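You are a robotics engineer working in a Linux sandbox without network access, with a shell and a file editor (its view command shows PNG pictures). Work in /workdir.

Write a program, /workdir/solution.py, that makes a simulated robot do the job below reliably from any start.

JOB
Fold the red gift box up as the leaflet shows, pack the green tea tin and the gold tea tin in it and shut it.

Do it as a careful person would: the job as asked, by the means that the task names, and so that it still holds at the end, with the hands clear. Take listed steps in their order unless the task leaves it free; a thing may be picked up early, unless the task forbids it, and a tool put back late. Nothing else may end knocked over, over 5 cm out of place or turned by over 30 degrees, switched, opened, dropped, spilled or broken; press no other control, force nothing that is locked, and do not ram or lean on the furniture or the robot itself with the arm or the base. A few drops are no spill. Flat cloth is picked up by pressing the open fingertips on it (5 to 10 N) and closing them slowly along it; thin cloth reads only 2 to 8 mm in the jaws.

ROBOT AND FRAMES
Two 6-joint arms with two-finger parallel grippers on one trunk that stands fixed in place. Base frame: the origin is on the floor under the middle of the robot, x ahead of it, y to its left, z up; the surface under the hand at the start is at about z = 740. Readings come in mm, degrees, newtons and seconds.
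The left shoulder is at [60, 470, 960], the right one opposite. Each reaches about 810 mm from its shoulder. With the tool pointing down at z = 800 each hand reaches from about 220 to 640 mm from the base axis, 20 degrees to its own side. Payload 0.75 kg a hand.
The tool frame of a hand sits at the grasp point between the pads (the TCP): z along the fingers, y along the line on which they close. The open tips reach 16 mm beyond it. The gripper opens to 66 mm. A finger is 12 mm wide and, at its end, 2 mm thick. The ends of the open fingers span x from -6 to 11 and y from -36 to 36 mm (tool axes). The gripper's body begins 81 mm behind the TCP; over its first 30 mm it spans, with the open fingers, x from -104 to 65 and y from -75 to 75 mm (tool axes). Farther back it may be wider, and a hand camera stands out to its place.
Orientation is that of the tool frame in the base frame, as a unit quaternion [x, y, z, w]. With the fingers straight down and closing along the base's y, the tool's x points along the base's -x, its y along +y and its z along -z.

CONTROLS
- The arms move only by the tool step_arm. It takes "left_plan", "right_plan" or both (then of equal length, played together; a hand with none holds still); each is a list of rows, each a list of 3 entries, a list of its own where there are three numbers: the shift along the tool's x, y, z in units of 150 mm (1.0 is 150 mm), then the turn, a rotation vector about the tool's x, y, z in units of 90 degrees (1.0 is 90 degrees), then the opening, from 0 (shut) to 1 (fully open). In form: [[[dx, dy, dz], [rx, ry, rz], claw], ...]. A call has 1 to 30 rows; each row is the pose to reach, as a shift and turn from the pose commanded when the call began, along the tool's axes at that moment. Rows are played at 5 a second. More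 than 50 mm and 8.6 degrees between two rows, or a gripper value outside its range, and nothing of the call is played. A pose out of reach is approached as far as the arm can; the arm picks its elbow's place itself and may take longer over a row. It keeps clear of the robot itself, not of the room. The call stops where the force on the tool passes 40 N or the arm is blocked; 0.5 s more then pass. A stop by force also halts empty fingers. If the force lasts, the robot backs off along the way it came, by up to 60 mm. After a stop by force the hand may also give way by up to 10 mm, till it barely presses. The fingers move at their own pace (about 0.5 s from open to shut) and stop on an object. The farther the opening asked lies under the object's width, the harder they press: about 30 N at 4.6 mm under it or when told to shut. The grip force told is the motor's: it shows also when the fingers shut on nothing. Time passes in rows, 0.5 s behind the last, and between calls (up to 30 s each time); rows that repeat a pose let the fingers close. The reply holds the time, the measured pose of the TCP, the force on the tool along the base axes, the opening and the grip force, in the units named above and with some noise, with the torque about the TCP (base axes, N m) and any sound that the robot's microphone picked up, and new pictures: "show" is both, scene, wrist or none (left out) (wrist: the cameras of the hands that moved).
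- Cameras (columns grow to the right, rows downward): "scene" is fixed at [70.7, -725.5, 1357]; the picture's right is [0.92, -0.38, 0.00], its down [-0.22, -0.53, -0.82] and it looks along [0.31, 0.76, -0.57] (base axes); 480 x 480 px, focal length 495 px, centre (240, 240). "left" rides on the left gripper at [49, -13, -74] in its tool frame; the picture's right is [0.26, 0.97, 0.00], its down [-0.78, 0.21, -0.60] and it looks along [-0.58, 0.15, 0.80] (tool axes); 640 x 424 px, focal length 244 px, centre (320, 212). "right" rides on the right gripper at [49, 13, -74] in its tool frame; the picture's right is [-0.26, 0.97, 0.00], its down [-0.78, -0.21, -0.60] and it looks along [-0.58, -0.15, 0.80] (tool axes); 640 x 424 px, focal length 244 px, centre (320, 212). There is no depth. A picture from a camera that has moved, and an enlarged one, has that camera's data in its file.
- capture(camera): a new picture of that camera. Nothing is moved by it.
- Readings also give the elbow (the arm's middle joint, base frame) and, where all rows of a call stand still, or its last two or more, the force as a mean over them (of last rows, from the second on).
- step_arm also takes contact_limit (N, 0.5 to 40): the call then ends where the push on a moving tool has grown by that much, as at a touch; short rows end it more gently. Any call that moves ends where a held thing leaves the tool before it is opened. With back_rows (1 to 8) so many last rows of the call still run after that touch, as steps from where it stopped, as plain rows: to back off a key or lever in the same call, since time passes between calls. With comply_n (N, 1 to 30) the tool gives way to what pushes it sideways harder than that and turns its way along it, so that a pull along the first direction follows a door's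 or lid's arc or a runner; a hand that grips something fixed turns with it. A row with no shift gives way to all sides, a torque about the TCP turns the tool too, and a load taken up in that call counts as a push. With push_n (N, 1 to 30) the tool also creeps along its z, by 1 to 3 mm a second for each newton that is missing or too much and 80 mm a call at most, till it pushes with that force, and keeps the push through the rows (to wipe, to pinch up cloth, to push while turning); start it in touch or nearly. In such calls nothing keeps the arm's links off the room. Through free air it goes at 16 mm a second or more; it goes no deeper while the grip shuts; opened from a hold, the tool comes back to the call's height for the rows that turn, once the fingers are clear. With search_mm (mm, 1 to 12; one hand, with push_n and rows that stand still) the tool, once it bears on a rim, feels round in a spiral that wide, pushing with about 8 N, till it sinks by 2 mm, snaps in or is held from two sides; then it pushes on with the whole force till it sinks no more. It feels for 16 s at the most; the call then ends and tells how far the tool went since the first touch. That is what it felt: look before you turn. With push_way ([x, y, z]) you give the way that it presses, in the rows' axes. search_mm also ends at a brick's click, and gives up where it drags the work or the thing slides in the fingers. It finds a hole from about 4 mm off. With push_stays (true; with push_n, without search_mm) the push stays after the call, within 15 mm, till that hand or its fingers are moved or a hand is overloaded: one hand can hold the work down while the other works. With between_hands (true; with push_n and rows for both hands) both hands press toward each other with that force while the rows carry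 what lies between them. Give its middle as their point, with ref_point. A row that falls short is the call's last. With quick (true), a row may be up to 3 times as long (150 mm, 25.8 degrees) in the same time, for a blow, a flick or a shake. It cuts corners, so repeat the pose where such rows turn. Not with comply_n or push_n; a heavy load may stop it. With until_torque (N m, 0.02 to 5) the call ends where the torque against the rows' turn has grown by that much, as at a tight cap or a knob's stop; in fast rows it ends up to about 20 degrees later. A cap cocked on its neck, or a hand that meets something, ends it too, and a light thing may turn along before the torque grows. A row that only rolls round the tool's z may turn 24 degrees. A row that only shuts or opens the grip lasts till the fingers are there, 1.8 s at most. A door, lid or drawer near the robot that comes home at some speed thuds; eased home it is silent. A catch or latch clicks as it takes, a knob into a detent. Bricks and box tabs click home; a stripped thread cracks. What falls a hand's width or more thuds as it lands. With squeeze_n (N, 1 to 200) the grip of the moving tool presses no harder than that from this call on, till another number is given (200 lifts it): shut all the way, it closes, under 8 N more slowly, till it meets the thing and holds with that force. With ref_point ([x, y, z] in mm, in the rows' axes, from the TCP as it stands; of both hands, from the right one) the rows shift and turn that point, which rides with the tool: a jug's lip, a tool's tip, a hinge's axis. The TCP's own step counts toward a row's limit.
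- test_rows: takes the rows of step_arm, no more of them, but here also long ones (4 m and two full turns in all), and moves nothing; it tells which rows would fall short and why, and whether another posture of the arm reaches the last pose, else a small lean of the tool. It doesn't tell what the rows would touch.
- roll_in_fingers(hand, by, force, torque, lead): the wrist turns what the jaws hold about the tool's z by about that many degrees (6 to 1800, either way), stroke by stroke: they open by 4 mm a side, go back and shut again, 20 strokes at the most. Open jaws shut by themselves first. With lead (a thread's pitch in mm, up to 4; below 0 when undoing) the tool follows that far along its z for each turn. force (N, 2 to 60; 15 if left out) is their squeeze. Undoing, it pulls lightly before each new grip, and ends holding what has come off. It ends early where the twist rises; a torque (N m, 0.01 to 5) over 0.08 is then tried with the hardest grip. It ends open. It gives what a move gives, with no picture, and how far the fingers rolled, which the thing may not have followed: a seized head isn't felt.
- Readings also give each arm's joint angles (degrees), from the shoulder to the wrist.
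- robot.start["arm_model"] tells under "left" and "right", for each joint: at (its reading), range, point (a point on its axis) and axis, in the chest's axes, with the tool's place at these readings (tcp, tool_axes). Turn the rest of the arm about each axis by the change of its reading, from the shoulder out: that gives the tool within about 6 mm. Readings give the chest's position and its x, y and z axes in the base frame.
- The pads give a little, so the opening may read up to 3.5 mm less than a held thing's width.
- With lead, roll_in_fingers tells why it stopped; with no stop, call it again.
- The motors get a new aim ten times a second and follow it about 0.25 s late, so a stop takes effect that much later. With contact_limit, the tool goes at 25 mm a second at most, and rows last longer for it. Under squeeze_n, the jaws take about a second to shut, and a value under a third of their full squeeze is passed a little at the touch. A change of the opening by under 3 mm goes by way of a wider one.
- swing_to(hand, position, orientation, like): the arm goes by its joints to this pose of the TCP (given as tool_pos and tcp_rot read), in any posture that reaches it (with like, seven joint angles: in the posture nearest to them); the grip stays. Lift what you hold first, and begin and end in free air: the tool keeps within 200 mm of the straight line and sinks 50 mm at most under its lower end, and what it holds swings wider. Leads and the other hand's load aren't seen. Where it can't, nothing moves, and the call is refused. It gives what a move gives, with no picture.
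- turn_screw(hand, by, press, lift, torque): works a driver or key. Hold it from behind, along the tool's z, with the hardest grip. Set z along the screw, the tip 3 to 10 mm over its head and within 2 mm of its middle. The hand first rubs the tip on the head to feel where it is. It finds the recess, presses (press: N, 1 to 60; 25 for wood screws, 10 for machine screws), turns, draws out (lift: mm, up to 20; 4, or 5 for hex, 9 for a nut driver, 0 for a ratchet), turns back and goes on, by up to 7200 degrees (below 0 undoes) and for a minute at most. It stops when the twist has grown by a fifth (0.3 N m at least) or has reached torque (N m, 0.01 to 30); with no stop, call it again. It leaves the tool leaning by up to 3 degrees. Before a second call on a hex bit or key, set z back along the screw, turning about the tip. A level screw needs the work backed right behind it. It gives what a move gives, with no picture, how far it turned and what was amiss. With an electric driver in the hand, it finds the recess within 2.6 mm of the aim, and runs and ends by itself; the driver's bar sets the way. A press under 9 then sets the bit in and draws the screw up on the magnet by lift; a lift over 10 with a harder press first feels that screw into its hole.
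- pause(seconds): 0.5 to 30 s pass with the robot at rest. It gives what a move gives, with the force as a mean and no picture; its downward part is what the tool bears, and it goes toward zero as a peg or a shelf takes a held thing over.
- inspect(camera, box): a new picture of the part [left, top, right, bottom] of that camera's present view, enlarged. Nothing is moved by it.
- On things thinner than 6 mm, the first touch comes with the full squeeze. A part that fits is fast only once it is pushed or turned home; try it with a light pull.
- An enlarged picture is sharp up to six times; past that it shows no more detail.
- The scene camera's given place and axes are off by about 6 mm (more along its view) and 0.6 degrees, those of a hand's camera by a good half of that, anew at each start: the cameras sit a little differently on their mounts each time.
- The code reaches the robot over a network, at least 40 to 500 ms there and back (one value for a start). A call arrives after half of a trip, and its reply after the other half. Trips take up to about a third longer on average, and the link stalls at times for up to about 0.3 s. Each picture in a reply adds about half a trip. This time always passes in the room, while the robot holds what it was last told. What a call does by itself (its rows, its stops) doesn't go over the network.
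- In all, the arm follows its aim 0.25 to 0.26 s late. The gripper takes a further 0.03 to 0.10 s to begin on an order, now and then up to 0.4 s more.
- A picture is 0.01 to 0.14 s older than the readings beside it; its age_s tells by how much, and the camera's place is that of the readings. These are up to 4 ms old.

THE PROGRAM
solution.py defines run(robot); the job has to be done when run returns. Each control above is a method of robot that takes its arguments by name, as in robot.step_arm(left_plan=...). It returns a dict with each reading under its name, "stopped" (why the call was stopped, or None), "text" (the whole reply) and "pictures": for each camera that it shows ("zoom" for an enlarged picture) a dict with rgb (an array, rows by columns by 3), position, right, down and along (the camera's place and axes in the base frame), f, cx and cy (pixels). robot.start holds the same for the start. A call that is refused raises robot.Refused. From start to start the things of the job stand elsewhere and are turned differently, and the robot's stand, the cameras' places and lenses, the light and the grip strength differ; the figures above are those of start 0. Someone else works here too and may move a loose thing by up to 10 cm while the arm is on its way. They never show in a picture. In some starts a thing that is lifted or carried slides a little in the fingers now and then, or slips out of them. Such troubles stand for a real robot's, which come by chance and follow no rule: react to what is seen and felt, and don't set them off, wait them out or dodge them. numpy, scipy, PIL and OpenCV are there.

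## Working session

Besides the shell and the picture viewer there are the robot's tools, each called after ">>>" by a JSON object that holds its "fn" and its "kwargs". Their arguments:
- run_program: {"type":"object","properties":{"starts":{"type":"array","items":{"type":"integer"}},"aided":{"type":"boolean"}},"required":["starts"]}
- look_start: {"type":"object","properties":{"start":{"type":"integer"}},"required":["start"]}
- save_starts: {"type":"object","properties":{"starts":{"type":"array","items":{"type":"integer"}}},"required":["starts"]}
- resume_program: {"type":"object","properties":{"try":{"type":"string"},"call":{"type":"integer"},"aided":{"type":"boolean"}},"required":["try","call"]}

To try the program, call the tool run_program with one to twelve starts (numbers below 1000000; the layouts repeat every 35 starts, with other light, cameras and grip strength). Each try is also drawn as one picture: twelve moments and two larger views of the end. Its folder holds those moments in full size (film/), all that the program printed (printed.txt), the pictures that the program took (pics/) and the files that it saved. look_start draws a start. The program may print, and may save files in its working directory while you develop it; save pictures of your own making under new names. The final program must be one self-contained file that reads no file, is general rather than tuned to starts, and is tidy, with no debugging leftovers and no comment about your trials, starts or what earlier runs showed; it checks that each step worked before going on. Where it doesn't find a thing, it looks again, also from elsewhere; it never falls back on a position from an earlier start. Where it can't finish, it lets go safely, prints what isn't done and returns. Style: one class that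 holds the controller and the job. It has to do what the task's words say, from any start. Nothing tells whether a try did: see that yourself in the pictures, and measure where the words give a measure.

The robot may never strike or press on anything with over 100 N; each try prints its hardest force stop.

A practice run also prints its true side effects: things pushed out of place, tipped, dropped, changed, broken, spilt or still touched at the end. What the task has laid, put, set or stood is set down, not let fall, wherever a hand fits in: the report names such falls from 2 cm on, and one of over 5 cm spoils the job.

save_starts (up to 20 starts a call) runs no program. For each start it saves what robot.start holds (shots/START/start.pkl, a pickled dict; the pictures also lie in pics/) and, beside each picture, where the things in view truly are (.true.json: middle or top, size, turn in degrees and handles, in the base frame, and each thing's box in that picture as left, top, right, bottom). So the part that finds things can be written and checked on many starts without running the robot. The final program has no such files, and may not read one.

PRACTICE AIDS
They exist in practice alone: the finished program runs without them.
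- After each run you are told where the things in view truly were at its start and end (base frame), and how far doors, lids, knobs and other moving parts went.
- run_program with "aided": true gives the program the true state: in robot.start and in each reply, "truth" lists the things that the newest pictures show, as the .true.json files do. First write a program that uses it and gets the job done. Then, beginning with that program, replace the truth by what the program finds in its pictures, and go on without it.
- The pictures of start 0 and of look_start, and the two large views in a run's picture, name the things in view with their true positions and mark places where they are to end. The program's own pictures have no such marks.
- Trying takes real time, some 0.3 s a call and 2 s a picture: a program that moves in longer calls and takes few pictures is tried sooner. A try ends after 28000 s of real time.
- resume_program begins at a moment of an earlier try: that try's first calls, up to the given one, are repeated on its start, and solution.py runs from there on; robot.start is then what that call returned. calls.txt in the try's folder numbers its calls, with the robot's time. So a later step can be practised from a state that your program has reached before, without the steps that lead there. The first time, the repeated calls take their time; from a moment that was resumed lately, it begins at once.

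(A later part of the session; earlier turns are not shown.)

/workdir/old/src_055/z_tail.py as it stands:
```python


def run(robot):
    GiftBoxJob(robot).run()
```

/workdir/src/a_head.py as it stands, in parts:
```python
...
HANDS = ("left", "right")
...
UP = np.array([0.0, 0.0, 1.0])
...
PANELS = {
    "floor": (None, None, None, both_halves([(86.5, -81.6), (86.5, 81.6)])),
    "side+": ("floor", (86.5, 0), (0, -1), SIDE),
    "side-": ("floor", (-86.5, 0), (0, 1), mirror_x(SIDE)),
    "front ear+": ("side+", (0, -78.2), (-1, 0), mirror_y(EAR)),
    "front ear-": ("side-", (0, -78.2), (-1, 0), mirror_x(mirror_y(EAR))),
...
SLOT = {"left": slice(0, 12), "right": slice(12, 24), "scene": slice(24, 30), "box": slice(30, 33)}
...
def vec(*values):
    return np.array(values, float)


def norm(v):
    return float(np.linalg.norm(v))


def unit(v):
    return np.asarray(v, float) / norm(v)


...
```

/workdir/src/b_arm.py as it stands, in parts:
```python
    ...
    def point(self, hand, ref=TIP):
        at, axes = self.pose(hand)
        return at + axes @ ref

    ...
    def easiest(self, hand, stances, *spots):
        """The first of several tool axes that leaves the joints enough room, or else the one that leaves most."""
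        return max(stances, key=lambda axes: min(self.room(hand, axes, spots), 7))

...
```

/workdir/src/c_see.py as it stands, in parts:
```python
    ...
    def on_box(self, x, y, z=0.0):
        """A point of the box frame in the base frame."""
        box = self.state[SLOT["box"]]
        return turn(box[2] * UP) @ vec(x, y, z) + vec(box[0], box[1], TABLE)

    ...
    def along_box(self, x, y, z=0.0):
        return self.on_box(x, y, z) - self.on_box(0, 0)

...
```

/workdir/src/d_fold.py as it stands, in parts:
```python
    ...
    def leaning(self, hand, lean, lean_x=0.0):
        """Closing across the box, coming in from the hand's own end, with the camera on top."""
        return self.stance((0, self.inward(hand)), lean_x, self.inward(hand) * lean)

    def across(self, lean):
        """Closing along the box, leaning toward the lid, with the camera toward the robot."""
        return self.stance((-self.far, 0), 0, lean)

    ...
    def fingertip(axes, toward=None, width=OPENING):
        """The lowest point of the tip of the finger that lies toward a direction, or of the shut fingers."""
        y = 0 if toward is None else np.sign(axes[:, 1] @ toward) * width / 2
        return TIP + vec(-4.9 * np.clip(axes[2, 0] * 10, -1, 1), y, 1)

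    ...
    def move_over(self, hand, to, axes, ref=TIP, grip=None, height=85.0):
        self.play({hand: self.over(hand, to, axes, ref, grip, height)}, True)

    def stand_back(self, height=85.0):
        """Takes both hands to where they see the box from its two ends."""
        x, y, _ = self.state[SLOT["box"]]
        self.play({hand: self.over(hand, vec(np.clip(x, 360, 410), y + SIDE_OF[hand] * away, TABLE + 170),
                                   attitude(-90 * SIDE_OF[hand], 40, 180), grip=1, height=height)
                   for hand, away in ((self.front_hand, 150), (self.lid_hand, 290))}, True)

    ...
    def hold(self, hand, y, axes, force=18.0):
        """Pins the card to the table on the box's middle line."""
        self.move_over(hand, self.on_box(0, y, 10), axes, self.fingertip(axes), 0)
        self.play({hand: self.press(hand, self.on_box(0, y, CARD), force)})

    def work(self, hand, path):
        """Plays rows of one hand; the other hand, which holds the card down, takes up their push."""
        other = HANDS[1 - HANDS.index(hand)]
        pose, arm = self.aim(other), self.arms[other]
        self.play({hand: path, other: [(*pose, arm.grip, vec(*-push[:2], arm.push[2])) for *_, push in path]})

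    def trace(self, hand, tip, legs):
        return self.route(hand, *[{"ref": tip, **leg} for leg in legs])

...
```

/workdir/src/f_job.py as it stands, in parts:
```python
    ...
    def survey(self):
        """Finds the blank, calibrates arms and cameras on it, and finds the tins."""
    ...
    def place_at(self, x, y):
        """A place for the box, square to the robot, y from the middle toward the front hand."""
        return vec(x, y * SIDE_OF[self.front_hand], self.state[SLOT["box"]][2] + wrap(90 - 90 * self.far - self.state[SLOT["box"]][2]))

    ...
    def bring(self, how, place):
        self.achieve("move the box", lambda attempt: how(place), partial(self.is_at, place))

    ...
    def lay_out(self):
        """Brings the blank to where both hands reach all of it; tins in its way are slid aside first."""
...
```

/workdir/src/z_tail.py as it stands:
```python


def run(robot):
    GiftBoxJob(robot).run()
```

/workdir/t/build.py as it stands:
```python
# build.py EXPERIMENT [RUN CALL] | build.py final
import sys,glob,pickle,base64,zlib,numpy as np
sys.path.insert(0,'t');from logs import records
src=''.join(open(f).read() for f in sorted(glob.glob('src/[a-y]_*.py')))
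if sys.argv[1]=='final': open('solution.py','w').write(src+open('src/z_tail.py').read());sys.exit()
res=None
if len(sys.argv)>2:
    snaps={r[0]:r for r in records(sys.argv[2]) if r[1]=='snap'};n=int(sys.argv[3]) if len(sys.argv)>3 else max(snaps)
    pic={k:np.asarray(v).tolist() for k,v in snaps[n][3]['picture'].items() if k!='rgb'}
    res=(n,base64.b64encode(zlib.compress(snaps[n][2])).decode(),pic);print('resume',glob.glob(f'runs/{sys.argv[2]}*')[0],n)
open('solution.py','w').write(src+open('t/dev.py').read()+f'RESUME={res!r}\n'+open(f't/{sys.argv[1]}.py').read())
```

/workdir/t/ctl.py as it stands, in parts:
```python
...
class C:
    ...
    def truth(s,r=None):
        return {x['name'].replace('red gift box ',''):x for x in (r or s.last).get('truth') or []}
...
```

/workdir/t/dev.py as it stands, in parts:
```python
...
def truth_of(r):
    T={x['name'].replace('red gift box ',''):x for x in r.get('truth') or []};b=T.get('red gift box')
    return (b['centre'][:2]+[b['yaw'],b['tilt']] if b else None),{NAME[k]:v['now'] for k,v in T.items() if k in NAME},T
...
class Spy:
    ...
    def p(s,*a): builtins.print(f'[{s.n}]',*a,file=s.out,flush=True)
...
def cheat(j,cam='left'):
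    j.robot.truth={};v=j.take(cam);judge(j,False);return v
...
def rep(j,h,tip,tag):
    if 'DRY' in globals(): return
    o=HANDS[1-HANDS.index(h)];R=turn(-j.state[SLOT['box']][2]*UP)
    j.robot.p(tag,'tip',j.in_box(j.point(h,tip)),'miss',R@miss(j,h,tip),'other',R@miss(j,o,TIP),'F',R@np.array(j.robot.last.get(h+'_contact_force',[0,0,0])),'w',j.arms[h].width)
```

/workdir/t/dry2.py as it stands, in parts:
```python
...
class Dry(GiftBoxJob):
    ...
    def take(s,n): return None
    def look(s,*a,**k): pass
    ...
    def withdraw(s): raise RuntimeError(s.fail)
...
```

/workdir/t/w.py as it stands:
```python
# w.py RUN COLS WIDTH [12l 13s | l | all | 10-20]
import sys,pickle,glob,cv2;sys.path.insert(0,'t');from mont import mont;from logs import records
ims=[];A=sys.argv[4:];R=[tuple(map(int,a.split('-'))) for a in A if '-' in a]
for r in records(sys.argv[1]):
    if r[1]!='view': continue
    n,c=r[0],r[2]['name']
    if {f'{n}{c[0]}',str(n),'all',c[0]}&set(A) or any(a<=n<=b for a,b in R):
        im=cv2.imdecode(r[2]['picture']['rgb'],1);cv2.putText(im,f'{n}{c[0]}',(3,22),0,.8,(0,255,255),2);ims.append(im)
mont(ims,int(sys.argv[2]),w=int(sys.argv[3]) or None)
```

```bash
cd /workdir && cat > t/p1.py <<'EOF'
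def pry_dbg(self, hand, edge, hinge, axes, to, force=9.0):
    out = self.along_box(*unit(np.subtract(edge, hinge)))
    tip = self.fingertip(axes, out)
    self.move_over(hand, self.on_box(*edge, 25) + 6 * out, axes, tip, 1)
    self.look(hand, shift=1.5)
    rep(self,hand,tip,'above')
    edge, hinge = self.on_box(*edge), self.on_box(*hinge)
    radius = norm(edge - hinge)
    def do(tag,*legs,pic=False):
        self.work(hand, self.trace(hand, tip, list(legs)));rep(self,hand,tip,tag)
        if pic: cheat(self,hand)
    do('8',dict(to=edge + 4 * out + 8 * UP, speed=12))
    do('down',dict(to=edge + 4 * out, speed=4, push=-3 * UP),pic=True)
    do('in',dict(to=edge, push=-force * out - 3 * UP, rows=5),pic=True)
    for k,angle in enumerate(np.radians(np.linspace(4, to, 8))):
        radial = out * np.cos(angle) + UP * np.sin(angle)
        do(f'a{np.degrees(angle):.0f}',dict(to=hinge + radius * radial, speed=4, push=UP - force * radial),pic=k in(1,3,7))
    do('off',dict(to=edge + 9 * out + radius * np.sin(angle) * UP, speed=10, push=0 * UP),pic=True)
def experiment(j):
    j.hold(j.front_hand, 190, j.across(22))
    pry_dbg(j,j.lid_hand, (0, 332.7), (0, 287.7), j.across(-12), 45)
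EOF
python3 t/build.py p1 055_start0 205
```

```text
resume runs/055_start0 205
```

>>> {"fn": "resume_program", "kwargs": {"try": "055_start0", "call": 205, "aided": true}}

```text
start 0: the program ran to its end; ended at 643 s after 23 calls; force stops 0; side effects: gift box lid is still touched; picture: runs/056_start0/film.png
truly, at the start (base frame, mm): red gift box middle [465.0, 137.0, 741.0], turned 146.0 degrees; green tea tin middle [336.0, 382.0, 750.0], turned -30.0 degrees; red gift box inside top [464.0, 136.0, 743.0], turned 146.0 degrees; gold tea tin middle [461.0, -327.0, 750.0], turned 148.0 degrees; red gift box right front ear middle [432.0, 289.0, 741.0], turned to -0.0 degrees (shut 90.0, open 0.0); red gift box wall top middle [542.0, 251.0, 741.0], turned to -0.0 degrees (shut 90.0, open 0.0); red gift box inner wall middle [559.0, 276.0, 741.0], turned to -0.0 degrees (shut 90.0, open 0.0); red gift box front wall middle [525.0, 227.0, 741.0], turned to -0.0 degrees (shut 90.0, open 0.0); red gift box lid middle [346.0, -38.0, 741.0], turned to 0.0 degrees (shut 90.0, open 0.0); red gift box lid flap middle [291.0, -119.0, 741.0], turned to 0.0 degrees (shut 90.0, open 0.0); red gift box right side middle [371.0, 200.0, 741.0], turned to -0.0 degrees (shut 90.0, open 0.0); red gift box left lid wing middle [429.0, -98.0, 741.0], turned to 0.0 degrees (shut 90.0, open 0.0); red gift box right lid wing middle [259.0, 17.0, 741.0], turned to 0.0 degrees (shut 90.0, open 0.0); red gift box back wall middle [404.0, 47.0, 741.0], turned to -0.0 degrees (shut 90.0, open 0.0); red gift box left back ear middle [498.0, -15.0, 741.0], turned to 0.0 degrees (shut 90.0, open 0.0); red gift box left front ear middle [619.0, 163.0, 741.0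], turned to -0.0 degrees (shut 90.0, open 0.0)
truly, at the end (base frame, mm): red gift box middle [406.0, 130.0, 741.0], turned -180.0 degrees; green tea tin middle [336.0, 382.0, 750.0], turned -30.0 degrees; red gift box inside top [406.0, 128.0, 743.0], turned -180.0 degrees; gold tea tin middle [460.0, -354.0, 750.0], turned 148.0 degrees; red gift box lid middle [407.0, -82.0, 741.0], turned to 0.1 degrees (shut 90.0, open 0.0); red gift box lid flap middle [408.0, -180.0, 742.0], turned to 0.2 degrees (shut 90.0, open 0.0); red gift box back wall middle [406.0, 21.0, 741.0], turned to -0.1 degrees (shut 90.0, open 0.0); red gift box left lid wing middle [486.0, -85.0, 762.0], turned to 98.8 degrees (shut 90.0, open 0.0); red gift box right lid wing middle [330.0, -86.0, 761.0], turned to 103.0 degrees (shut 90.0, open 0.0); red gift box left back ear middle [463.0, 53.0, 767.0], turned to 93.0 degrees (shut 90.0, open 0.0); red gift box right back ear middle [293.0, 21.0, 742.0], turned to 0.0 degrees (shut 90.0, open 0.0); red gift box left side middle [492.0, 130.0, 768.0], turned to 91.2 degrees (shut 90.0, open 0.0); red gift box right side middle [293.0, 129.0, 742.0], turned to 1.2 degrees (shut 90.0, open 0.0); red gift box inner wall middle [405.0, 204.0, 769.0], turned to 97.9 degrees (shut 90.0, open 0.0); red gift box wall top middle [405.0, 208.0, 795.0], turned to 81.2 degrees (shut 90.0, open 0.0); red gift box front wall middle [405.0, 211.0, 768.0], turned to 89.5 degrees (shut 90.0, open 0.0)
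truly, parts that move: red gift box right front ear turns from 90 (shut) to 0 (open) degrees: -0 at the start, -0 to 0.1 on the way, 0.1 at the end; red gift box wall top turns from 90 (shut) to 0 (open) degrees: -0 at the start, -0 to 97.3 on the way, 81.2 at the end; red gift box inner wall turns from 90 (shut) to 0 (open) degrees: -0 at the start, -0 to 99.7 on the way, 97.9 at the end; red gift box front wall turns from 90 (shut) to 0 (open) degrees: -0 at the start, -0 to 90.5 on the way, 89.5 at the end; red gift box lid turns from 90 (shut) to 0 (open) degrees: 0 at the start, -0.2 to 0.2 on the way, 0.1 at the end; red gift box lid flap turns from 90 (shut) to 0 (open) degrees: 0 at the start, 0 to 9.1 on the way, 0.2 at the end; red gift box right side turns from 90 (shut) to 0 (open) degrees: -0 at the start, -0 to 1.4 on the way, 1.2 at the end; red gift box left lid wing turns from 90 (shut) to 0 (open) degrees: 0 at the start, 0 to 172 on the way, 98.8 at the end
```

```bash
cd /workdir && cut -c1-200 runs/056_start0/out.txt | grep -v "  >"; python3 t/w.py 056_start0 3 520 all
```

```text
[210]    T [406.0, 132.0, -180.0, 0] s-=91 be-=93 front=90 top=81 inner=98 w+=103 w-=99 | err [ 0.1 -0.3  0.5] s+=91 be+=92 inner=3
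[210]    VISION MISS ['back ear+', 'side+']
[210] above tip [ -2.1 338.5  25.3] miss [-0.5  1.3  0.4] other [-1.3 -1.4 -0.4] F [0. 0. 0.] w 65.6
[211] 8 tip [ -0.9 337.2   7.6] miss [-0.8  0.5 -0.4] other [-1.2 -1.3 -0.5] F [-2.  -0.3  4.1] w 65.6
[212] down tip [  1.6 337.9  -1. ] miss [ 1.7  1.2 -1. ] other [-1.3 -1.4 -0.6] F [-0.4  0.   9.2] w 65.6
[213]    T [406.0, 132.0, -180.0, 0] s-=91 be-=93 front=90 top=81 inner=98 w+=103 w-=99 | err [ 0.1 -0.3  0.5] inner=3
[214] in tip [  1.3 332.1  -0.9] miss [ 1.3 -0.6 -0.9] other [-1.5 -1.1 -0.3] F [10.6 18.4  7.2] w 66.1
[215]    T [406.0, 132.0, -180.0, 0] s-=91 be-=93 front=90 top=81 inner=98 w+=103 w-=99 | err [ 0.1 -0.3  0.5] inner=3
[216] a4 tip [  1.4 332.1  -0.6] miss [ 1.9 -0.5 -3.7] other [-1.5 -1.1 -0.3] F [ 0.5 11.1 -8.3] w 66.1
[217] a10 tip [  1.6 332.1   2. ] miss [ 2.   0.1 -5.7] other [-1.4 -1.2 -0.4] F [-4.4  7.4 -8.1] w 66.1
[218]    T [406.0, 132.0, -180.0, 0] s-=91 be-=93 front=90 top=81 inner=98 w+=103 w-=99 flap=4 | err [ 0.1 -0.3  0.5] inner=3 flap=-5
[219] a16 tip [  1.5 331.8   6.1] miss [ 1.9  0.7 -6.1] other [-1.4 -1.1 -0.3] F [-6.   6.6 -8.7] w 66.1
[220] a22 tip [  4.8 319.4  14.9] miss [  5.2 -10.1  -1.6] other [-1.2  0.8 -0.3] F [ 1.   2.5 -6.9] w 65.9
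[221]    T [406.0, 130.0, -180.0, 0] s-=91 be-=93 front=90 top=81 inner=98 w+=103 w-=99 | err [0.1 1.7 0.5] inner=3
[222] a27 tip [  5.4 317.6  17.4] miss [  5.8 -10.1  -3.4] other [-1.3  1.  -0.3] F [-0.5  1.1 -7.1] w 65.9
[223] a33 tip [  6.1 316.   20.6] miss [ 6.5 -9.3 -4.1] other [-1.3  1.2 -0.4] F [-0.4  0.9 -6.8] w 65.9
[224] a39 tip [  6.6 315.   24.8] miss [ 7.  -7.6 -3.6] other [-1.3  1.2 -0.4] F [ 1.2  1.4 -6.8] w 65.9
[225] a45 tip [  6.7 313.   27. ] miss [ 7.  -6.5 -4.8] other [-1.3  1.2 -0.4] F [ 0.6  0.5 -7. ] w 65.9
[226]    T [406.0, 130.0, -180.0, 0] s-=91 be-=93 front=90 top=81 inner=98 w+=103 w-=99 | err [0.1 1.7 0.5] inner=3
[227] off tip [  0.7 341.3  30.3] miss [ 0.7 -0.4 -1.5] other [-1.1  1.1 -0.4] F [-11.   -7.7  -5.1] w 65.9
[228]    T [406.0, 130.0, -180.0, 0] s-=91 be-=93 front=90 top=81 inner=98 w+=103 w-=99 | err [0.1 1.7 0.5] inner=3
[228] SNAP end t=643
[228] cpu 2.782822634
```

View /workdir/t/m.png

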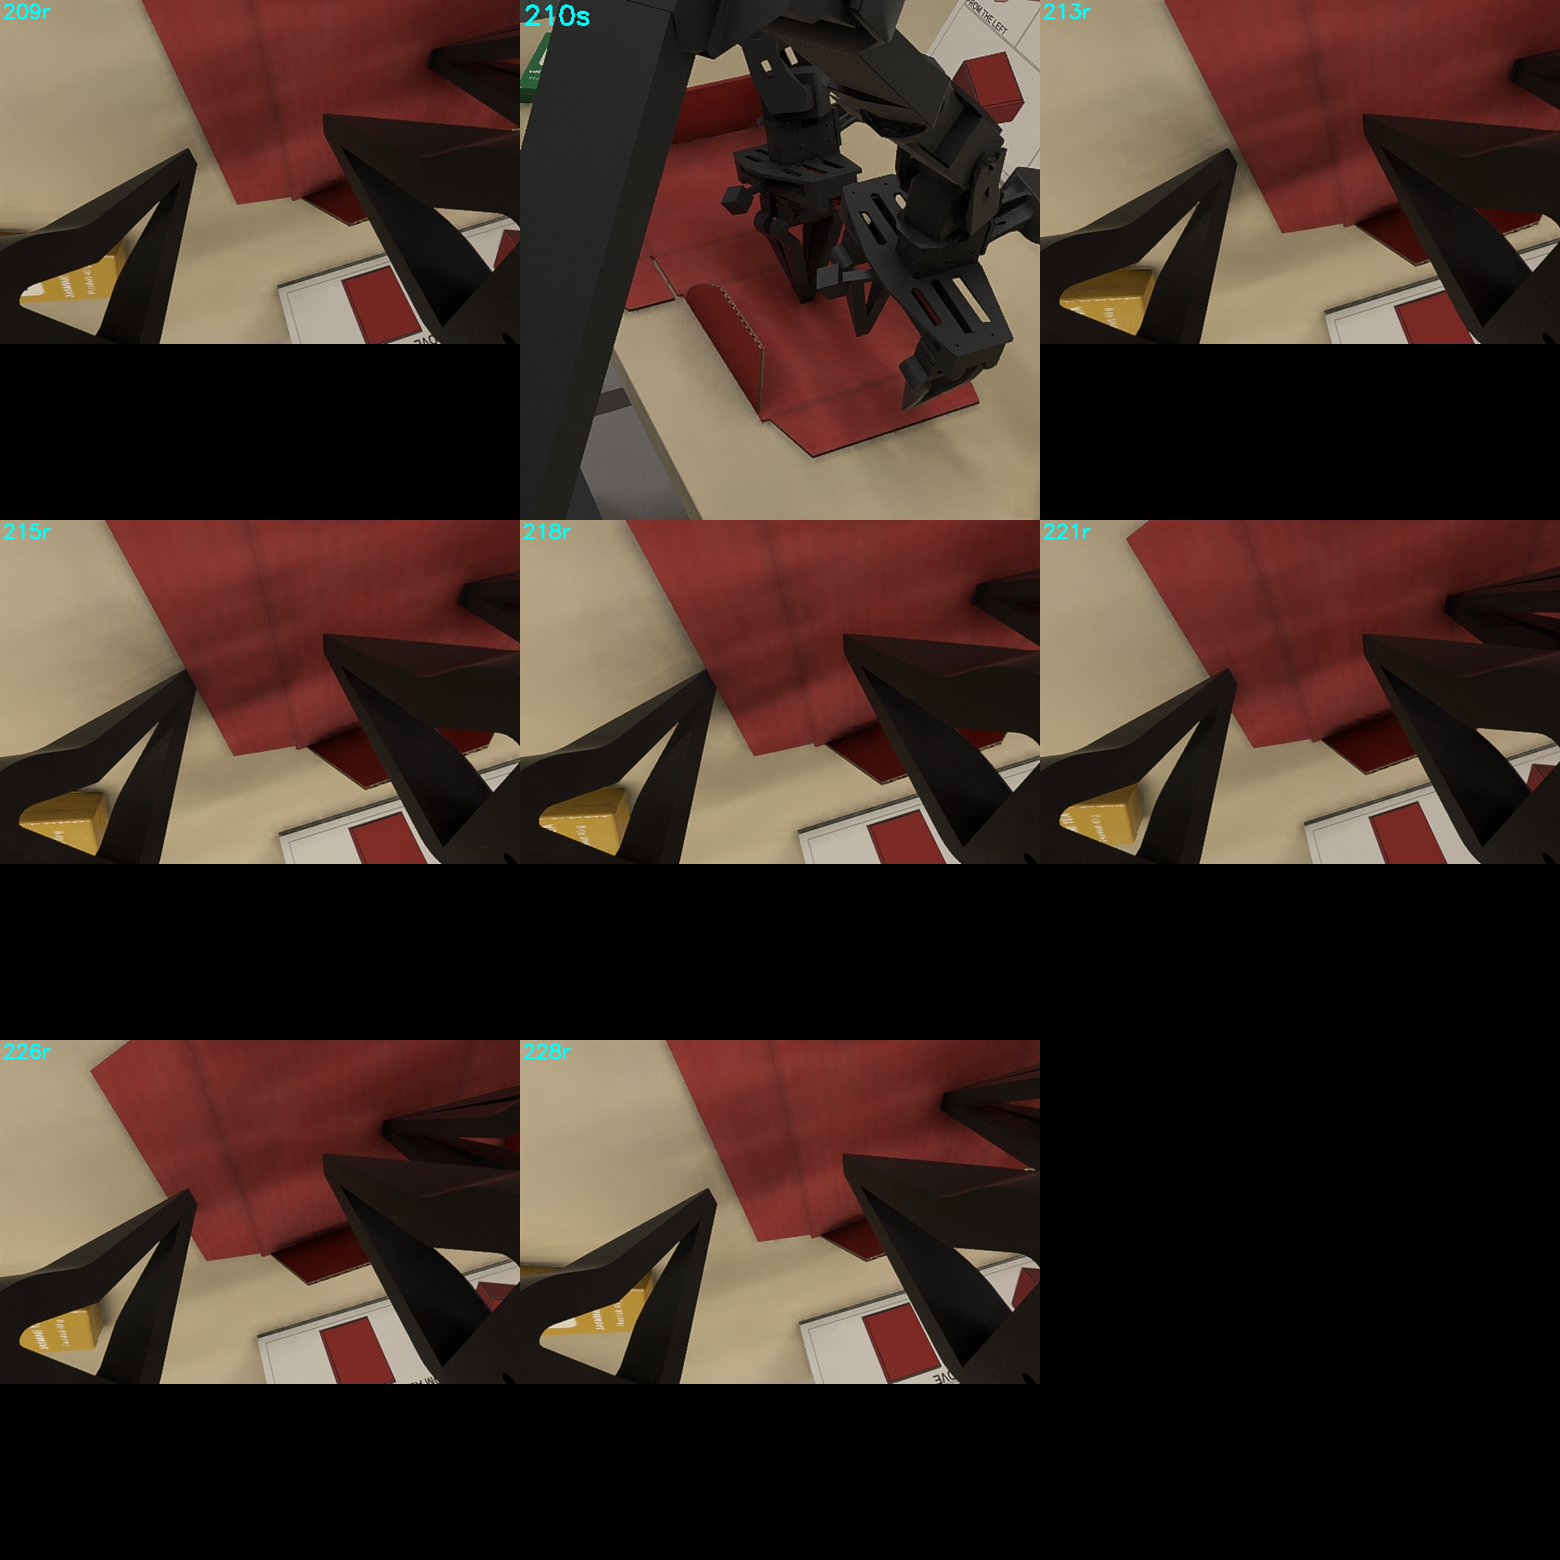

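```bash
cd /workdir && cat > t/p2.py <<'EOF'
def trial(self, hand, edge, hinge, axes, force, tag, top=20):
    out = self.along_box(*unit(np.subtract(edge, hinge)))
    tip = self.fingertip(axes, out)
    self.move_over(hand, self.on_box(*edge, 20) + 6 * out, axes, tip, 1, 20)
    self.robot.truth={};self.take(hand);b,a,T=truth_of({'truth':list(self.robot.truth.values())})
    if b: self.state[SLOT['box']][:2]=b[:2]
    edge, hinge = self.on_box(*edge), self.on_box(*hinge)
    radius = norm(edge - hinge)
    def do(*legs): self.work(hand, self.trace(hand, tip, list(legs)));p=self.point(hand,tip)-hinge;return p@out,p[2]
    do(dict(to=edge + 4 * out + 8 * UP, speed=12),dict(to=edge + 4 * out, speed=4, push=-3 * UP))
    r0,z0=do(dict(to=edge, push=-force * out - 3 * UP, rows=5))
    do(dict(push=-force*out+2*UP,rows=2))
    log=[];last=0
    for z in np.arange(3,40,2.0):
        angle=np.arcsin(z/radius);radial = out * np.cos(angle) + UP * np.sin(angle)
        r,zz=do(dict(to=hinge + radius * radial, speed=4, push=3*UP - force * radial))
        if np.hypot(r,zz-z0)<r0-2.5: break
        last=np.degrees(np.arctan2(zz-z0,r));log.append(f'{last:.0f}')
        if last>top: break
    self.robot.p(tag,'force',force,f'flap0 {a.get("flap")} r0 {r0:.1f} z0 {z0:.1f} held to {last:.0f}',' '.join(log))
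    do(dict(to=edge + 9 * out + 20 * UP, speed=10, push=0 * UP))
def experiment(j):
    j.hold(j.front_hand, 190, j.across(22))
    for force in (5,9,14):
        for lean in (4,0,-4,-12,-25,-38):
            trial(j,j.lid_hand, (0, 332.7), (0, 287.7), j.across(lean), force, f'lean {lean}',13)
EOF
python3 t/build.py p2 055_start0 205
```

```text
resume runs/055_start0 205
```

>>> {"fn": "resume_program", "kwargs": {"try": "055_start0", "call": 205, "aided": true}}

```text
start 0: the program ran to its end; ended at 814 s after 163 calls; force stops 1, the hardest at 40 N; side effects: gift box lid is still touched; picture: runs/057_start0/film.png
truly, at the start (base frame, mm): red gift box middle [465.0, 137.0, 741.0], turned 146.0 degrees; green tea tin middle [336.0, 382.0, 750.0], turned -30.0 degrees; red gift box inside top [464.0, 136.0, 743.0], turned 146.0 degrees; gold tea tin middle [461.0, -327.0, 750.0], turned 148.0 degrees; red gift box right front ear middle [432.0, 289.0, 741.0], turned to -0.0 degrees (shut 90.0, open 0.0); red gift box wall top middle [542.0, 251.0, 741.0], turned to -0.0 degrees (shut 90.0, open 0.0); red gift box inner wall middle [559.0, 276.0, 741.0], turned to -0.0 degrees (shut 90.0, open 0.0); red gift box front wall middle [525.0, 227.0, 741.0], turned to -0.0 degrees (shut 90.0, open 0.0); red gift box lid middle [346.0, -38.0, 741.0], turned to 0.0 degrees (shut 90.0, open 0.0); red gift box lid flap middle [291.0, -119.0, 741.0], turned to 0.0 degrees (shut 90.0, open 0.0); red gift box right side middle [371.0, 200.0, 741.0], turned to -0.0 degrees (shut 90.0, open 0.0); red gift box left lid wing middle [429.0, -98.0, 741.0], turned to 0.0 degrees (shut 90.0, open 0.0); red gift box right lid wing middle [259.0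, 17.0, 741.0], turned to 0.0 degrees (shut 90.0, open 0.0); red gift box back wall middle [404.0, 47.0, 741.0], turned to -0.0 degrees (shut 90.0, open 0.0); red gift box left back ear middle [498.0, -15.0, 741.0], turned to 0.0 degrees (shut 90.0, open 0.0); red gift box left front ear middle [619.0, 163.0, 741.0], turned to -0.0 degrees (shut 90.0, open 0.0)
truly, at the end (base frame, mm): red gift box middle [403.0, 130.0, 742.0], turned -179.0 degrees; green tea tin middle [336.0, 382.0, 750.0], turned -30.0 degrees; red gift box inside top [403.0, 129.0, 743.0], turned -179.0 degrees; gold tea tin middle [460.0, -354.0, 750.0], turned 148.0 degrees; red gift box lid flap middle [406.0, -179.0, 742.0], turned to 0.5 degrees (shut 90.0, open 0.0); red gift box lid middle [405.0, -81.0, 741.0], turned to 0.1 degrees (shut 90.0, open 0.0); red gift box back wall middle [404.0, 22.0, 741.0], turned to -0.1 degrees (shut 90.0, open 0.0); red gift box left lid wing middle [484.0, -83.0, 762.0], turned to 98.7 degrees (shut 90.0, open 0.0); red gift box right lid wing middle [328.0, -85.0, 761.0], turned to 102.8 degrees (shut 90.0, open 0.0); red gift box left back ear middle [460.0, 54.0, 767.0], turned to 92.8 degrees (shut 90.0, open 0.0); red gift box right back ear middle [291.0, 22.0, 742.0], turned to -0.0 degrees (shut 90.0, open 0.0); red gift box left side middle [489.0, 131.0, 768.0], turned to 91.1 degrees (shut 90.0, open 0.0); red gift box right side middle [289.0, 129.0, 742.0], turned to 1.1 degrees (shut 90.0, open 0.0); red gift box inner wall middle [402.0, 205.0, 769.0], turned to 97.8 degrees (shut 90.0, open 0.0); red gift box wall top middle [402.0, 209.0, 795.0], turned to 81.3 degrees (shut 90.0, open 0.0); red gift box front wall middle [402.0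, 212.0, 768.0], turned to 89.5 degrees (shut 90.0, open 0.0)
truly, parts that move: red gift box right front ear turns from 90 (shut) to 0 (open) degrees: -0 at the start, -0 to 0.1 on the way, 0.1 at the end; red gift box wall top turns from 90 (shut) to 0 (open) degrees: -0 at the start, -0 to 81.3 on the way, 81.3 at the end; red gift box inner wall turns from 90 (shut) to 0 (open) degrees: -0 at the start, -0 to 98 on the way, 97.8 at the end; red gift box front wall turns from 90 (shut) to 0 (open) degrees: -0 at the start, -0 to 89.5 on the way, 89.5 at the end; red gift box lid turns from 90 (shut) to 0 (open) degrees: 0 at the start, 0 to 0.1 on the way, 0.1 at the end; red gift box lid flap turns from 90 (shut) to 0 (open) degrees: 0 at the start, 0 to 13.8 on the way, 0.5 at the end; red gift box right side turns from 90 (shut) to 0 (open) degrees: -0 at the start, -0 to 1.2 on the way, 1.1 at the end; red gift box left lid wing turns from 90 (shut) to 0 (open) degrees: 0 at the start, 0 to 98.9 on the way, 98.7 at the end
```

```bash
cd /workdir && cut -c1-200 runs/057_start0/out.txt
```

```text
[230] lean 4 force 5 flap0 0.1 r0 50.0 z0 6.0 held to 14 0 1 1 1 1 1 2 2 3 4 4 5 6 7 8 9 13 14
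[237] lean 0 force 5 flap0 0.3 r0 45.1 z0 1.2 held to 0 
[249] lean -4 force 5 flap0 0.1 r0 44.6 z0 -1.2 held to 13 2 3 7 8 11 13
[260] lean -12 force 5 flap0 0.0 r0 44.5 z0 -1.0 held to 8 1 3 6 8
[270] lean -25 force 5 flap0 0.6 r0 44.8 z0 -0.4 held to 5 2 4 5
[277] lean -38 force 5 flap0 0.6 r0 46.8 z0 0.1 held to 0 
[301] lean 4 force 9 flap0 1.4 r0 47.6 z0 5.6 held to 13 1 1 1 1 1 2 2 3 3 3 4 5 6 7 9 10 11 13
[314] lean 0 force 9 flap0 1.4 r0 45.3 z0 1.1 held to 12 0 2 4 6 8 12
[327] lean -4 force 9 flap0 0.0 r0 44.9 z0 -1.1 held to 14 0 2 4 8 10 12 14
[339] lean -12 force 9 flap0 0.1 r0 44.6 z0 -0.8 held to 13 2 3 4 6 9 13
[351] lean -25 force 9 flap0 0.5 r0 44.6 z0 -0.1 held to 13 0 3 6 9 11 13
[363] lean -38 force 9 flap0 0.5 r0 44.5 z0 0.2 held to 13 1 3 7 9 11 13
[368]   > stopped in row 5 (right hand): the force on the tool passed its limit at 40 N (the readings are from after the stop) (hand on the other arm); the commanded pose is now the measured one
[368] .across(lean), force, f'lean {lean}',13)
    ~~~~~^^^^^^^^^^^^^^^^^^^^^^^^^^^^^^^^^^^^^^^^^^^^^^^^^^^^^^^^^^^^^^^^^^^^^^^^^^^^^^^^
  File "solution.py", line 1398, in trial
    r0,z0=do(dict(to=edge, push=-force * out - 3 * UP, rows=5))
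          ~~^^^^^^^^^^^^^^^^^^^^^^^^^^^^^^^^^^^^^^^^^^^^^^^^^^^
  File "solution.py", line 1396, in do
    def do(*legs): self.work(hand, self.trace(hand, tip, list(legs)));p=self.point(hand,tip)-hinge;return p@out,p[2]
                   ~~~~~~~~~^^^^^^^^^^^^^^^^^^^^^^^^^^^^^^^^^^^^^^^^^
  File "solution.py", line 764, in work
    self.play({hand: path, other: [(*pose, arm.grip, vec(*-push[:2], arm.push[2])) for *_, push in path]})
    ~~~~~~~~~^^^^^^^^^^^^^^^^^^^^^^^^^^^^^^^^^^^^^^^^^^^^^^^^^^^^^^^^^^^^^^^^^^^^^^^^^^^^^^^^^^^^^^^^^^^^^
  File "solution.py", line 321, in play
    raise Failure("a move was stopped")
<run_path>.Failure: a move was stopped

[368] SNAP end t=814
[368] cpu 4.346714848
```

```bash
cd /workdir && cat > t/p3.py <<'EOF'
def trial(self, hand, edge, hinge, axes, force, lift, tag):
    out = self.along_box(*unit(np.subtract(edge, hinge)));side=np.cross(UP,out)
    tip = self.fingertip(axes, out)
    self.move_over(hand, self.on_box(*edge, 20) + 6 * out, axes, tip, 1, 20 if self.again else 85);self.again=True
    self.look(hand,shift=1.5)
    b,a,T=truth_of({'truth':list(self.robot.truth.values())})
    edge, hinge = self.on_box(*edge), self.on_box(*hinge)
    radius = norm(edge - hinge)
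    def do(*legs):
        self.work(hand, self.trace(hand, tip, list(legs)));p=self.point(hand,tip)-hinge;F=np.array(self.robot.last[hand+'_contact_force']);self.F=vec(F@out,F@side,F[2]);return p@out,p[2]
    r0,z0=do(dict(to=edge + 4 * out + 8 * UP, speed=12),dict(to=edge + 4 * out, speed=4, push=-3 * UP),dict(to=edge, push=-force * out - 3 * UP, rows=5))
    F0=self.F
    legs=[dict(push=-force*out+lift*UP/2,rows=2)]
    for angle in np.radians(np.linspace(4, 20, 5)):
        radial = out * np.cos(angle) + UP * np.sin(angle)
        legs.append(dict(to=hinge + radius * radial, speed=4, push=lift*UP - force * radial))
    r,z=do(*legs)
    d=np.hypot(r,z-z0)-r0
    self.robot.p('R',tag,f'f{force} l{lift} a0 {a.get(tag)} r0 {r0-radius:.1f} z0 {z0:.1f} end {np.degrees(np.arctan2(z-z0,r)):.0f} d {d:.1f}','SLIP' if d<-2.5 else 'held',F0,self.F)
    do(dict(to=edge + 9 * out + 20 * UP, speed=10, push=0 * UP))
def series(j,hand,edge,hinge,axes,tag):
    j.again=False
    for force,lift in ((7,1),(7,4),(10,1),(10,4),(14,4)):
        try: trial(j,hand,edge,hinge,axes,force,lift,tag)
        except Failure as e: j.robot.p('R',tag,force,e);return
def experiment(j):
    j.survey();j.lay_out()
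    def side(hand,name,y):
        hinge, edge = PANELS[name][1][0], max((x for x, _ in PANELS[name][3]), key=abs);side = np.sign(edge)
        axes = j.easiest(hand, [j.leaning(hand, lean, -4 * side) for lean in (36, 32, 28, 39, 42)],j.on_box(edge - 25 * side, y), j.on_box(35 * side, y, 20))
        series(j,hand,(edge,y),(hinge,y),axes,name)
    j.hold(j.lid_hand, -36, j.leaning(j.lid_hand, 40),22)
    for s in j.sides: side(j.front_hand,'side'+s,-40)
    j.stand_back();j.look(*HANDS)
    j.bring(j.drag_blank,j.place_at(403,135))
    j.hold(j.front_hand, 220, j.across(33),22)
    for s in j.sides: side(j.lid_hand,'wing'+s,230)
    j.stand_back();j.look(*HANDS)
    j.hold(j.front_hand, 185, j.across(22),22)
    series(j,j.lid_hand,(0, 332.7), (0, 287.7), j.across(-5),'flap')
    j.withdraw()
EOF
python3 t/build.py p3
```

```text
(no output)
```

>>> {"fn": "run_program", "kwargs": {"starts": [0,1,7,16], "aided": true}}

```text
start 0: the program ran to its end; ended at 401 s after 219 calls; force stops 0; side effects: none; picture: runs/058_start0/film.png
truly, at the start (base frame, mm): red gift box middle [465.0, 137.0, 741.0], turned 146.0 degrees; green tea tin middle [336.0, 382.0, 750.0], turned -30.0 degrees; red gift box inside top [464.0, 136.0, 743.0], turned 146.0 degrees; gold tea tin middle [461.0, -327.0, 750.0], turned 148.0 degrees; red gift box right front ear middle [432.0, 289.0, 741.0], turned to -0.0 degrees (shut 90.0, open 0.0); red gift box wall top middle [542.0, 251.0, 741.0], turned to -0.0 degrees (shut 90.0, open 0.0); red gift box inner wall middle [559.0, 276.0, 741.0], turned to -0.0 degrees (shut 90.0, open 0.0); red gift box front wall middle [525.0, 227.0, 741.0], turned to -0.0 degrees (shut 90.0, open 0.0); red gift box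 lid middle [346.0, -38.0, 741.0], turned to 0.0 degrees (shut 90.0, open 0.0); red gift box lid flap middle [291.0, -119.0, 741.0], turned to 0.0 degrees (shut 90.0, open 0.0); red gift box right side middle [371.0, 200.0, 741.0], turned to -0.0 degrees (shut 90.0, open 0.0); red gift box left lid wing middle [429.0, -98.0, 741.0], turned to 0.0 degrees (shut 90.0, open 0.0); red gift box right lid wing middle [259.0, 17.0, 741.0], turned to 0.0 degrees (shut 90.0, open 0.0); red gift box back wall middle [404.0, 47.0, 741.0], turned to -0.0 degrees (shut 90.0, open 0.0); red gift box left back ear middle [498.0, -15.0, 741.0], turned to 0.0 degrees (shut 90.0, open 0.0); red gift box left front ear middle [619.0, 163.0, 741.0], turned to -0.0 degrees (shut 90.0, open 0.0)
truly, at the end (base frame, mm): red gift box middle [408.0, 131.0, 742.0], turned 180.0 degrees; green tea tin middle [336.0, 395.0, 750.0], turned -31.0 degrees; red gift box inside top [408.0, 129.0, 743.0], turned 180.0 degrees; gold tea tin middle [460.0, -354.0, 750.0], turned 149.0 degrees; red gift box lid middle [407.0, -80.0, 741.0], turned to 0.0 degrees (shut 90.0, open 0.0); red gift box lid flap middle [406.0, -179.0, 742.0], turned to 0.4 degrees (shut 90.0, open 0.0); red gift box back wall middle [407.0, 23.0, 742.0], turned to -0.0 degrees (shut 90.0, open 0.0); red gift box left lid wing middle [509.0, -84.0, 745.0], turned to 11.0 degrees (shut 90.0, open 0.0); red gift box right lid wing middle [304.0, -83.0, 742.0], turned to 0.2 degrees (shut 90.0, open 0.0); red gift box left back ear middle [520.0, 23.0, 745.0], turned to 0.0 degrees (shut 90.0, open 0.0); red gift box right back ear middle [294.0, 24.0, 742.0], turned to 0.0 degrees (shut 90.0, open 0.0); red gift box left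 side middle [521.0, 130.0, 745.0], turned to 7.7 degrees (shut 90.0, open 0.0); red gift box right side middle [295.0, 132.0, 742.0], turned to 0.0 degrees (shut 90.0, open 0.0); dotted back panel middle [470.0, -470.0, 812.0], turned 0.0 degrees; red gift box front wall middle [409.0, 239.0, 742.0], turned to -0.0 degrees (shut 90.0, open 0.0); red gift box left front ear middle [522.0, 238.0, 745.0], turned to -0.0 degrees (shut 90.0, open 0.0)
truly, parts that move: red gift box right front ear turns from 90 (shut) to 0 (open) degrees: -0 at the start, -0 to -0 on the way, 0 at the end; red gift box wall top turns from 90 (shut) to 0 (open) degrees: -0 at the start, -0 to 0.3 on the way, 0.2 at the end; red gift box inner wall turns from 90 (shut) to 0 (open) degrees: -0 at the start, -0 to -0 on the way, 0 at the end; red gift box front wall turns from 90 (shut) to 0 (open) degrees: -0 at the start, -0 to -0 on the way, -0 at the end; red gift box lid turns from 90 (shut) to 0 (open) degrees: 0 at the start, 0 to 0.1 on the way, 0 at the end; red gift box lid flap turns from 90 (shut) to 0 (open) degrees: 0 at the start, 0 to 14.6 on the way, 0.4 at the end; red gift box right side turns from 90 (shut) to 0 (open) degrees: -0 at the start, -0 to 14.4 on the way, 0 at the end; red gift box left lid wing turns from 90 (shut) to 0 (open) degrees: 0 at the start, 0 to 30.4 on the way, 11 at the end

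start 1: the program ran to its end; ended at 408 s after 237 calls; force stops 1, the hardest at 40 N; side effects: none; picture: runs/058_start1/film.png
truly, at the start (base frame, mm): red gift box middle [364.0, 83.0, 741.0], turned 171.0 degrees; green tea tin middle [426.0, 444.0, 750.0], turned -88.0 degrees; red gift box inside top [364.0, 81.0, 743.0], turned 171.0 degrees; gold tea tin middle [410.0, -269.0, 750.0], turned 138.0 degrees; red gift box lid middle [331.0, -126.0, 741.0], turned to 0.0 degrees (shut 90.0, open 0.0); red gift box back wall middle [347.0, -24.0, 741.0], turned to -0.0 degrees (shut 90.0, open 0.0); red gift box inner wall middle [391.0, 249.0, 741.0], turned to -0.0 degrees (shut 90.0, open 0.0); red gift box wall top middle [386.0, 220.0, 741.0], turned to -0.0 degrees (shut 90.0, open 0.0); red gift box front wall middle [381.0, 190.0, 741.0], turned to -0.0 degrees (shut 90.0, open 0.0); red gift box left lid wing middle [432.0, -145.0, 741.0], turned to 0.0 degrees (shut 90.0, open 0.0); red gift box right lid wing middle [230.0, -113.0, 741.0], turned to 0.0 degrees (shut 90.0, open 0.0); red gift box left back ear middle [459.0, -41.0, 741.0], turned to 0.0 degrees (shut 90.0, open 0.0); red gift box right back ear middle [236.0, -5.0, 741.0], turned to 0.0 degrees (shut 90.0, open 0.0); red gift box left front ear middle [493.0, 172.0, 741.0], turned to -0.0 degrees (shut 90.0, open 0.0); red gift box lid flap middle [316.0, -223.0, 741.0], turned to 0.0 degrees (shut 90.0, open 0.0); red gift box right front ear middle [270.0, 207.0, 741.0], turned to -0.0 degrees (shut 90.0, open 0.0)
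truly, at the end (base frame, mm): red gift box middle [402.0, 129.0, 742.0], turned 179.0 degrees; green tea tin middle [426.0, 444.0, 750.0], turned -88.0 degrees; red gift box inside top [402.0, 128.0, 743.0], turned 179.0 degrees; gold tea tin middle [436.0, -315.0, 750.0], turned 119.0 degrees; red gift box lid flap middle [398.0, -180.0, 742.0], turned to 1.7 degrees (shut 90.0, open 0.0); red gift box lid middle [399.0, -82.0, 741.0], turned to 0.0 degrees (shut 90.0, open 0.0); red gift box back wall middle [401.0, 21.0, 742.0], turned to -0.0 degrees (shut 90.0, open 0.0); red gift box left lid wing middle [502.0, -87.0, 745.0], turned to 10.1 degrees (shut 90.0, open 0.0); red gift box right lid wing middle [297.0, -84.0, 742.0], turned to 1.2 degrees (shut 90.0, open 0.0); red gift box left back ear middle [514.0, 20.0, 746.0], turned to 0.0 degrees (shut 90.0, open 0.0); red gift box right back ear middle [288.0, 24.0, 742.0], turned to 0.0 degrees (shut 90.0, open 0.0); red gift box left side middle [515.0, 128.0, 746.0], turned to 9.7 degrees (shut 90.0, open 0.0); red gift box right side middle [289.0, 131.0, 742.0], turned to 0.1 degrees (shut 90.0, open 0.0); dotted back panel middle [420.0, -470.0, 812.0], turned 0.0 degrees; red gift box front wall middle [404.0, 238.0, 742.0], turned to -0.0 degrees (shut 90.0, open 0.0); gift box leaflet middle [699.0, 49.0, 873.0], turned -81.0 degrees
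truly, parts that move: red gift box lid turns from 90 (shut) to 0 (open) degrees: 0 at the start, 0 to 0.2 on the way, 0 at the end; red gift box back wall turns from 90 (shut) to 0 (open) degrees: -0 at the start, -0.1 to -0 on the way, -0 at the end; red gift box inner wall turns from 90 (shut) to 0 (open) degrees: -0 at the start, -0 to -0 on the way, -0 at the end; red gift box wall top turns from 90 (shut) to 0 (open) degrees: -0 at the start, -0 to 0.5 on the way, 0.4 at the end; red gift box front wall turns from 90 (shut) to 0 (open) degrees: -0 at the start, -0.1 to -0 on the way, -0 at the end; red gift box left lid wing turns from 90 (shut) to 0 (open) degrees: 0 at the start, 0 to 28.8 on the way, 10.1 at the end; red gift box right lid wing turns from 90 (shut) to 0 (open) degrees: 0 at the start, 0 to 14.8 on the way, 1.2 at the end; red gift box left back ear turns from 90 (shut) to 0 (open) degrees: 0 at the start, 0 to 0.1 on the way, 0 at the end

start 7: the program ran to its end; ended at 412 s after 214 calls; force stops 1, the hardest at 40 N; side effects: none; picture: runs/058_start7/film.png
truly, at the start (base frame, mm): red gift box middle [382.0, 0.0, 741.0], turned -5.0 degrees; green tea tin middle [356.0, 403.0, 750.0], turned 21.0 degrees; red gift box inside top [382.0, 2.0, 743.0], turned -5.0 degrees; gold tea tin middle [442.0, -328.0, 750.0], turned -161.0 degrees; red gift box left back ear middle [278.0, 117.0, 741.0], turned to 0.0 degrees (shut 90.0, open 0.0); red gift box back wall middle [391.0, 108.0, 741.0], turned to -0.0 degrees (shut 90.0, open 0.0); red gift box left lid wing middle [298.0, 223.0, 741.0], turned to 0.0 degrees (shut 90.0, open 0.0); red gift box lid middle [400.0, 211.0, 741.0], turned to 0.0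 degrees (shut 90.0, open 0.0); red gift box left side middle [269.0, 10.0, 741.0], turned to -0.0 degrees (shut 90.0, open 0.0); red gift box right back ear middle [503.0, 98.0, 741.0], turned to 0.0 degrees (shut 90.0, open 0.0); red gift box left front ear middle [260.0, -97.0, 741.0], turned to -0.0 degrees (shut 90.0, open 0.0); red gift box right lid wing middle [502.0, 205.0, 741.0], turned to 0.0 degrees (shut 90.0, open 0.0); red gift box lid flap middle [408.0, 309.0, 741.0], turned to 0.0 degrees (shut 90.0, open 0.0); red gift box right side middle [494.0, -9.0, 741.0], turned to -0.0 degrees (shut 90.0, open 0.0); red gift box front wall middle [372.0, -108.0, 741.0], turned to -0.0 degrees (shut 90.0, open 0.0); red gift box wall top middle [370.0, -137.0, 741.0], turned to -0.0 degrees (shut 90.0, open 0.0)
truly, at the end (base frame, mm): red gift box middle [404.0, -129.0, 742.0], turned 2.0 degrees; green tea tin middle [360.0, 408.0, 750.0], turned 20.0 degrees; red gift box inside top [404.0, -127.0, 743.0], turned 2.0 degrees; gold tea tin middle [451.0, -385.0, 750.0], turned -180.0 degrees; red gift box lid flap middle [395.0, 181.0, 743.0], turned to 3.6 degrees (shut 90.0, open 0.0); red gift box lid middle [398.0, 82.0, 741.0], turned to 0.0 degrees (shut 90.0, open 0.0); red gift box back wall middle [401.0, -20.0, 742.0], turned to -0.1 degrees (shut 90.0, open 0.0); red gift box right lid wing middle [500.0, 89.0, 745.0], turned to 10.6 degrees (shut 90.0, open 0.0); red gift box left lid wing middle [295.0, 83.0, 742.0], turned to 0.8 degrees (shut 90.0, open 0.0); red gift box right back ear middle [514.0, -18.0, 746.0], turned to 0.0 degrees (shut 90.0, open 0.0); red gift box left back ear middle [288.0, -25.0, 742.0], turned to 0.1 degrees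 (shut 90.0, open 0.0); red gift box right side middle [517.0, -125.0, 746.0], turned to 10.1 degrees (shut 90.0, open 0.0); red gift box left side middle [291.0, -132.0, 742.0], turned to 0.1 degrees (shut 90.0, open 0.0); gift box leaflet middle [696.0, -29.0, 873.0], turned -99.0 degrees; red gift box front wall middle [407.0, -237.0, 742.0], turned to -0.0 degrees (shut 90.0, open 0.0); red gift box right front ear middle [520.0, -233.0, 746.0], turned to -0.0 degrees (shut 90.0, open 0.0)
truly, parts that move: red gift box left back ear turns from 90 (shut) to 0 (open) degrees: 0 at the start, 0 to 0.1 on the way, 0.1 at the end; red gift box back wall turns from 90 (shut) to 0 (open) degrees: -0 at the start, -0.1 to -0 on the way, -0.1 at the end; red gift box left lid wing turns from 90 (shut) to 0 (open) degrees: 0 at the start, 0 to 14.2 on the way, 0.8 at the end; red gift box lid turns from 90 (shut) to 0 (open) degrees: 0 at the start, 0 to 0.1 on the way, 0 at the end; red gift box left side turns from 90 (shut) to 0 (open) degrees: -0 at the start, -0 to 14.1 on the way, 0.1 at the end; red gift box right back ear turns from 90 (shut) to 0 (open) degrees: 0 at the start, 0 to 0 on the way, 0 at the end; red gift box left front ear turns from 90 (shut) to 0 (open) degrees: -0 at the start, -0 to 0.1 on the way, 0 at the end; red gift box right lid wing turns from 90 (shut) to 0 (open) degrees: 0 at the start, 0 to 28.2 on the way, 10.6 at the end

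start 16: the program ran to its end; ended at 437 s after 216 calls; force stops 0; side effects: none; picture: runs/058_start16/film.png
truly, at the start (base frame, mm): red gift box middle [498.0, 116.0, 741.0], turned 179.0 degrees; green tea tin middle [457.0, 379.0, 750.0], turned 33.0 degrees; red gift box inside top [498.0, 114.0, 743.0], turned 179.0 degrees; gold tea tin middle [465.0, -325.0, 750.0], turned 124.0 degrees; red gift box right lid wing middle [390.0, -96.0, 741.0], turned to 0.0 degrees (shut 90.0, open 0.0); red gift box right back ear middle [382.0, 11.0, 741.0], turned to 0.0 degrees (shut 90.0, open 0.0); red gift box lid middle [492.0, -95.0, 741.0], turned to 0.0 degrees (shut 90.0, open 0.0); red gift box right front ear middle [387.0, 226.0, 741.0], turned to -0.0 degrees (shut 90.0, open 0.0); red gift box lid flap middle [490.0, -193.0, 741.0], turned to 0.0 degrees (shut 90.0, open 0.0); red gift box back wall middle [495.0, 8.0, 741.0], turned to -0.0 degrees (shut 90.0, open 0.0); red gift box inner wall middle [502.0, 284.0, 741.0], turned to -0.0 degrees (shut 90.0, open 0.0); red gift box wall top middle [501.0, 254.0, 741.0], turned to -0.0 degrees (shut 90.0, open 0.0); red gift box front wall middle [500.0, 224.0, 741.0], turned to -0.0 degrees (shut 90.0, open 0.0); red gift box right side middle [385.0, 119.0, 741.0], turned to -0.0 degrees (shut 90.0, open 0.0); red gift box left lid wing middle [595.0, -101.0, 741.0], turned to 0.0 degrees (shut 90.0, open 0.0); red gift box left front ear middle [613.0, 221.0, 741.0], turned to -0.0 degrees (shut 90.0, open 0.0)
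truly, at the end (base frame, mm): red gift box middle [401.0, 139.0, 742.0], turned 180.0 degrees; green tea tin middle [456.0, 397.0, 750.0], turned 35.0 degrees; red gift box inside top [401.0, 137.0, 743.0], turned 180.0 degrees; gold tea tin middle [465.0, -325.0, 750.0], turned 124.0 degrees; red gift box lid flap middle [399.0, -171.0, 743.0], turned to 2.8 degrees (shut 90.0, open 0.0); red gift box lid middle [400.0, -73.0, 741.0], turned to 0.1 degrees (shut 90.0, open 0.0); red gift box back wall middle [401.0, 30.0, 742.0], turned to -0.1 degrees (shut 90.0, open 0.0); red gift box left lid wing middle [502.0, -76.0, 746.0], turned to 13.3 degrees (shut 90.0, open 0.0); red gift box right lid wing middle [298.0, -75.0, 741.0], turned to -0.8 degrees (shut 90.0, open 0.0); red gift box left back ear middle [513.0, 31.0, 745.0], turned to 0.0 degrees (shut 90.0, open 0.0); red gift box right back ear middle [288.0, 32.0, 743.0], turned to 0.0 degrees (shut 90.0, open 0.0); red gift box left side middle [514.0, 138.0, 745.0], turned to 7.9 degrees (shut 90.0, open 0.0); red gift box right side middle [288.0, 139.0, 743.0], turned to 2.8 degrees (shut 90.0, open 0.0); red gift box front wall middle [402.0, 247.0, 742.0], turned to 0.0 degrees (shut 90.0, open 0.0); red gift box left front ear middle [515.0, 246.0, 745.0], turned to -0.0 degrees (shut 90.0, open 0.0); red gift box right front ear middle [289.0, 247.0, 743.0], turned to -0.0 degrees (shut 90.0, open 0.0)
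truly, parts that move: red gift box right lid wing turns from 90 (shut) to 0 (open) degrees: 0 at the start, -3.3 to 12.1 on the way, -0.8 at the end; red gift box right back ear turns from 90 (shut) to 0 (open) degrees: 0 at the start, 0 to 0 on the way, 0 at the end; red gift box lid turns from 90 (shut) to 0 (open) degrees: 0 at the start, -0.1 to 0.1 on the way, 0.1 at the end; red gift box right front ear turns from 90 (shut) to 0 (open) degrees: -0 at the start, -0 to -0 on the way, -0 at the end; red gift box lid flap turns from 90 (shut) to 0 (open) degrees: 0 at the start, 0 to 15.4 on the way, 2.8 at the end; red gift box back wall turns from 90 (shut) to 0 (open) degrees: -0 at the start, -0.1 to 0.1 on the way, -0.1 at the end; red gift box inner wall turns from 90 (shut) to 0 (open) degrees: -0 at the start, -0 to -0 on the way, -0 at the end; red gift box wall top turns from 90 (shut) to 0 (open) degrees: -0 at the start, -0 to 0.5 on the way, 0.2 at the end
```

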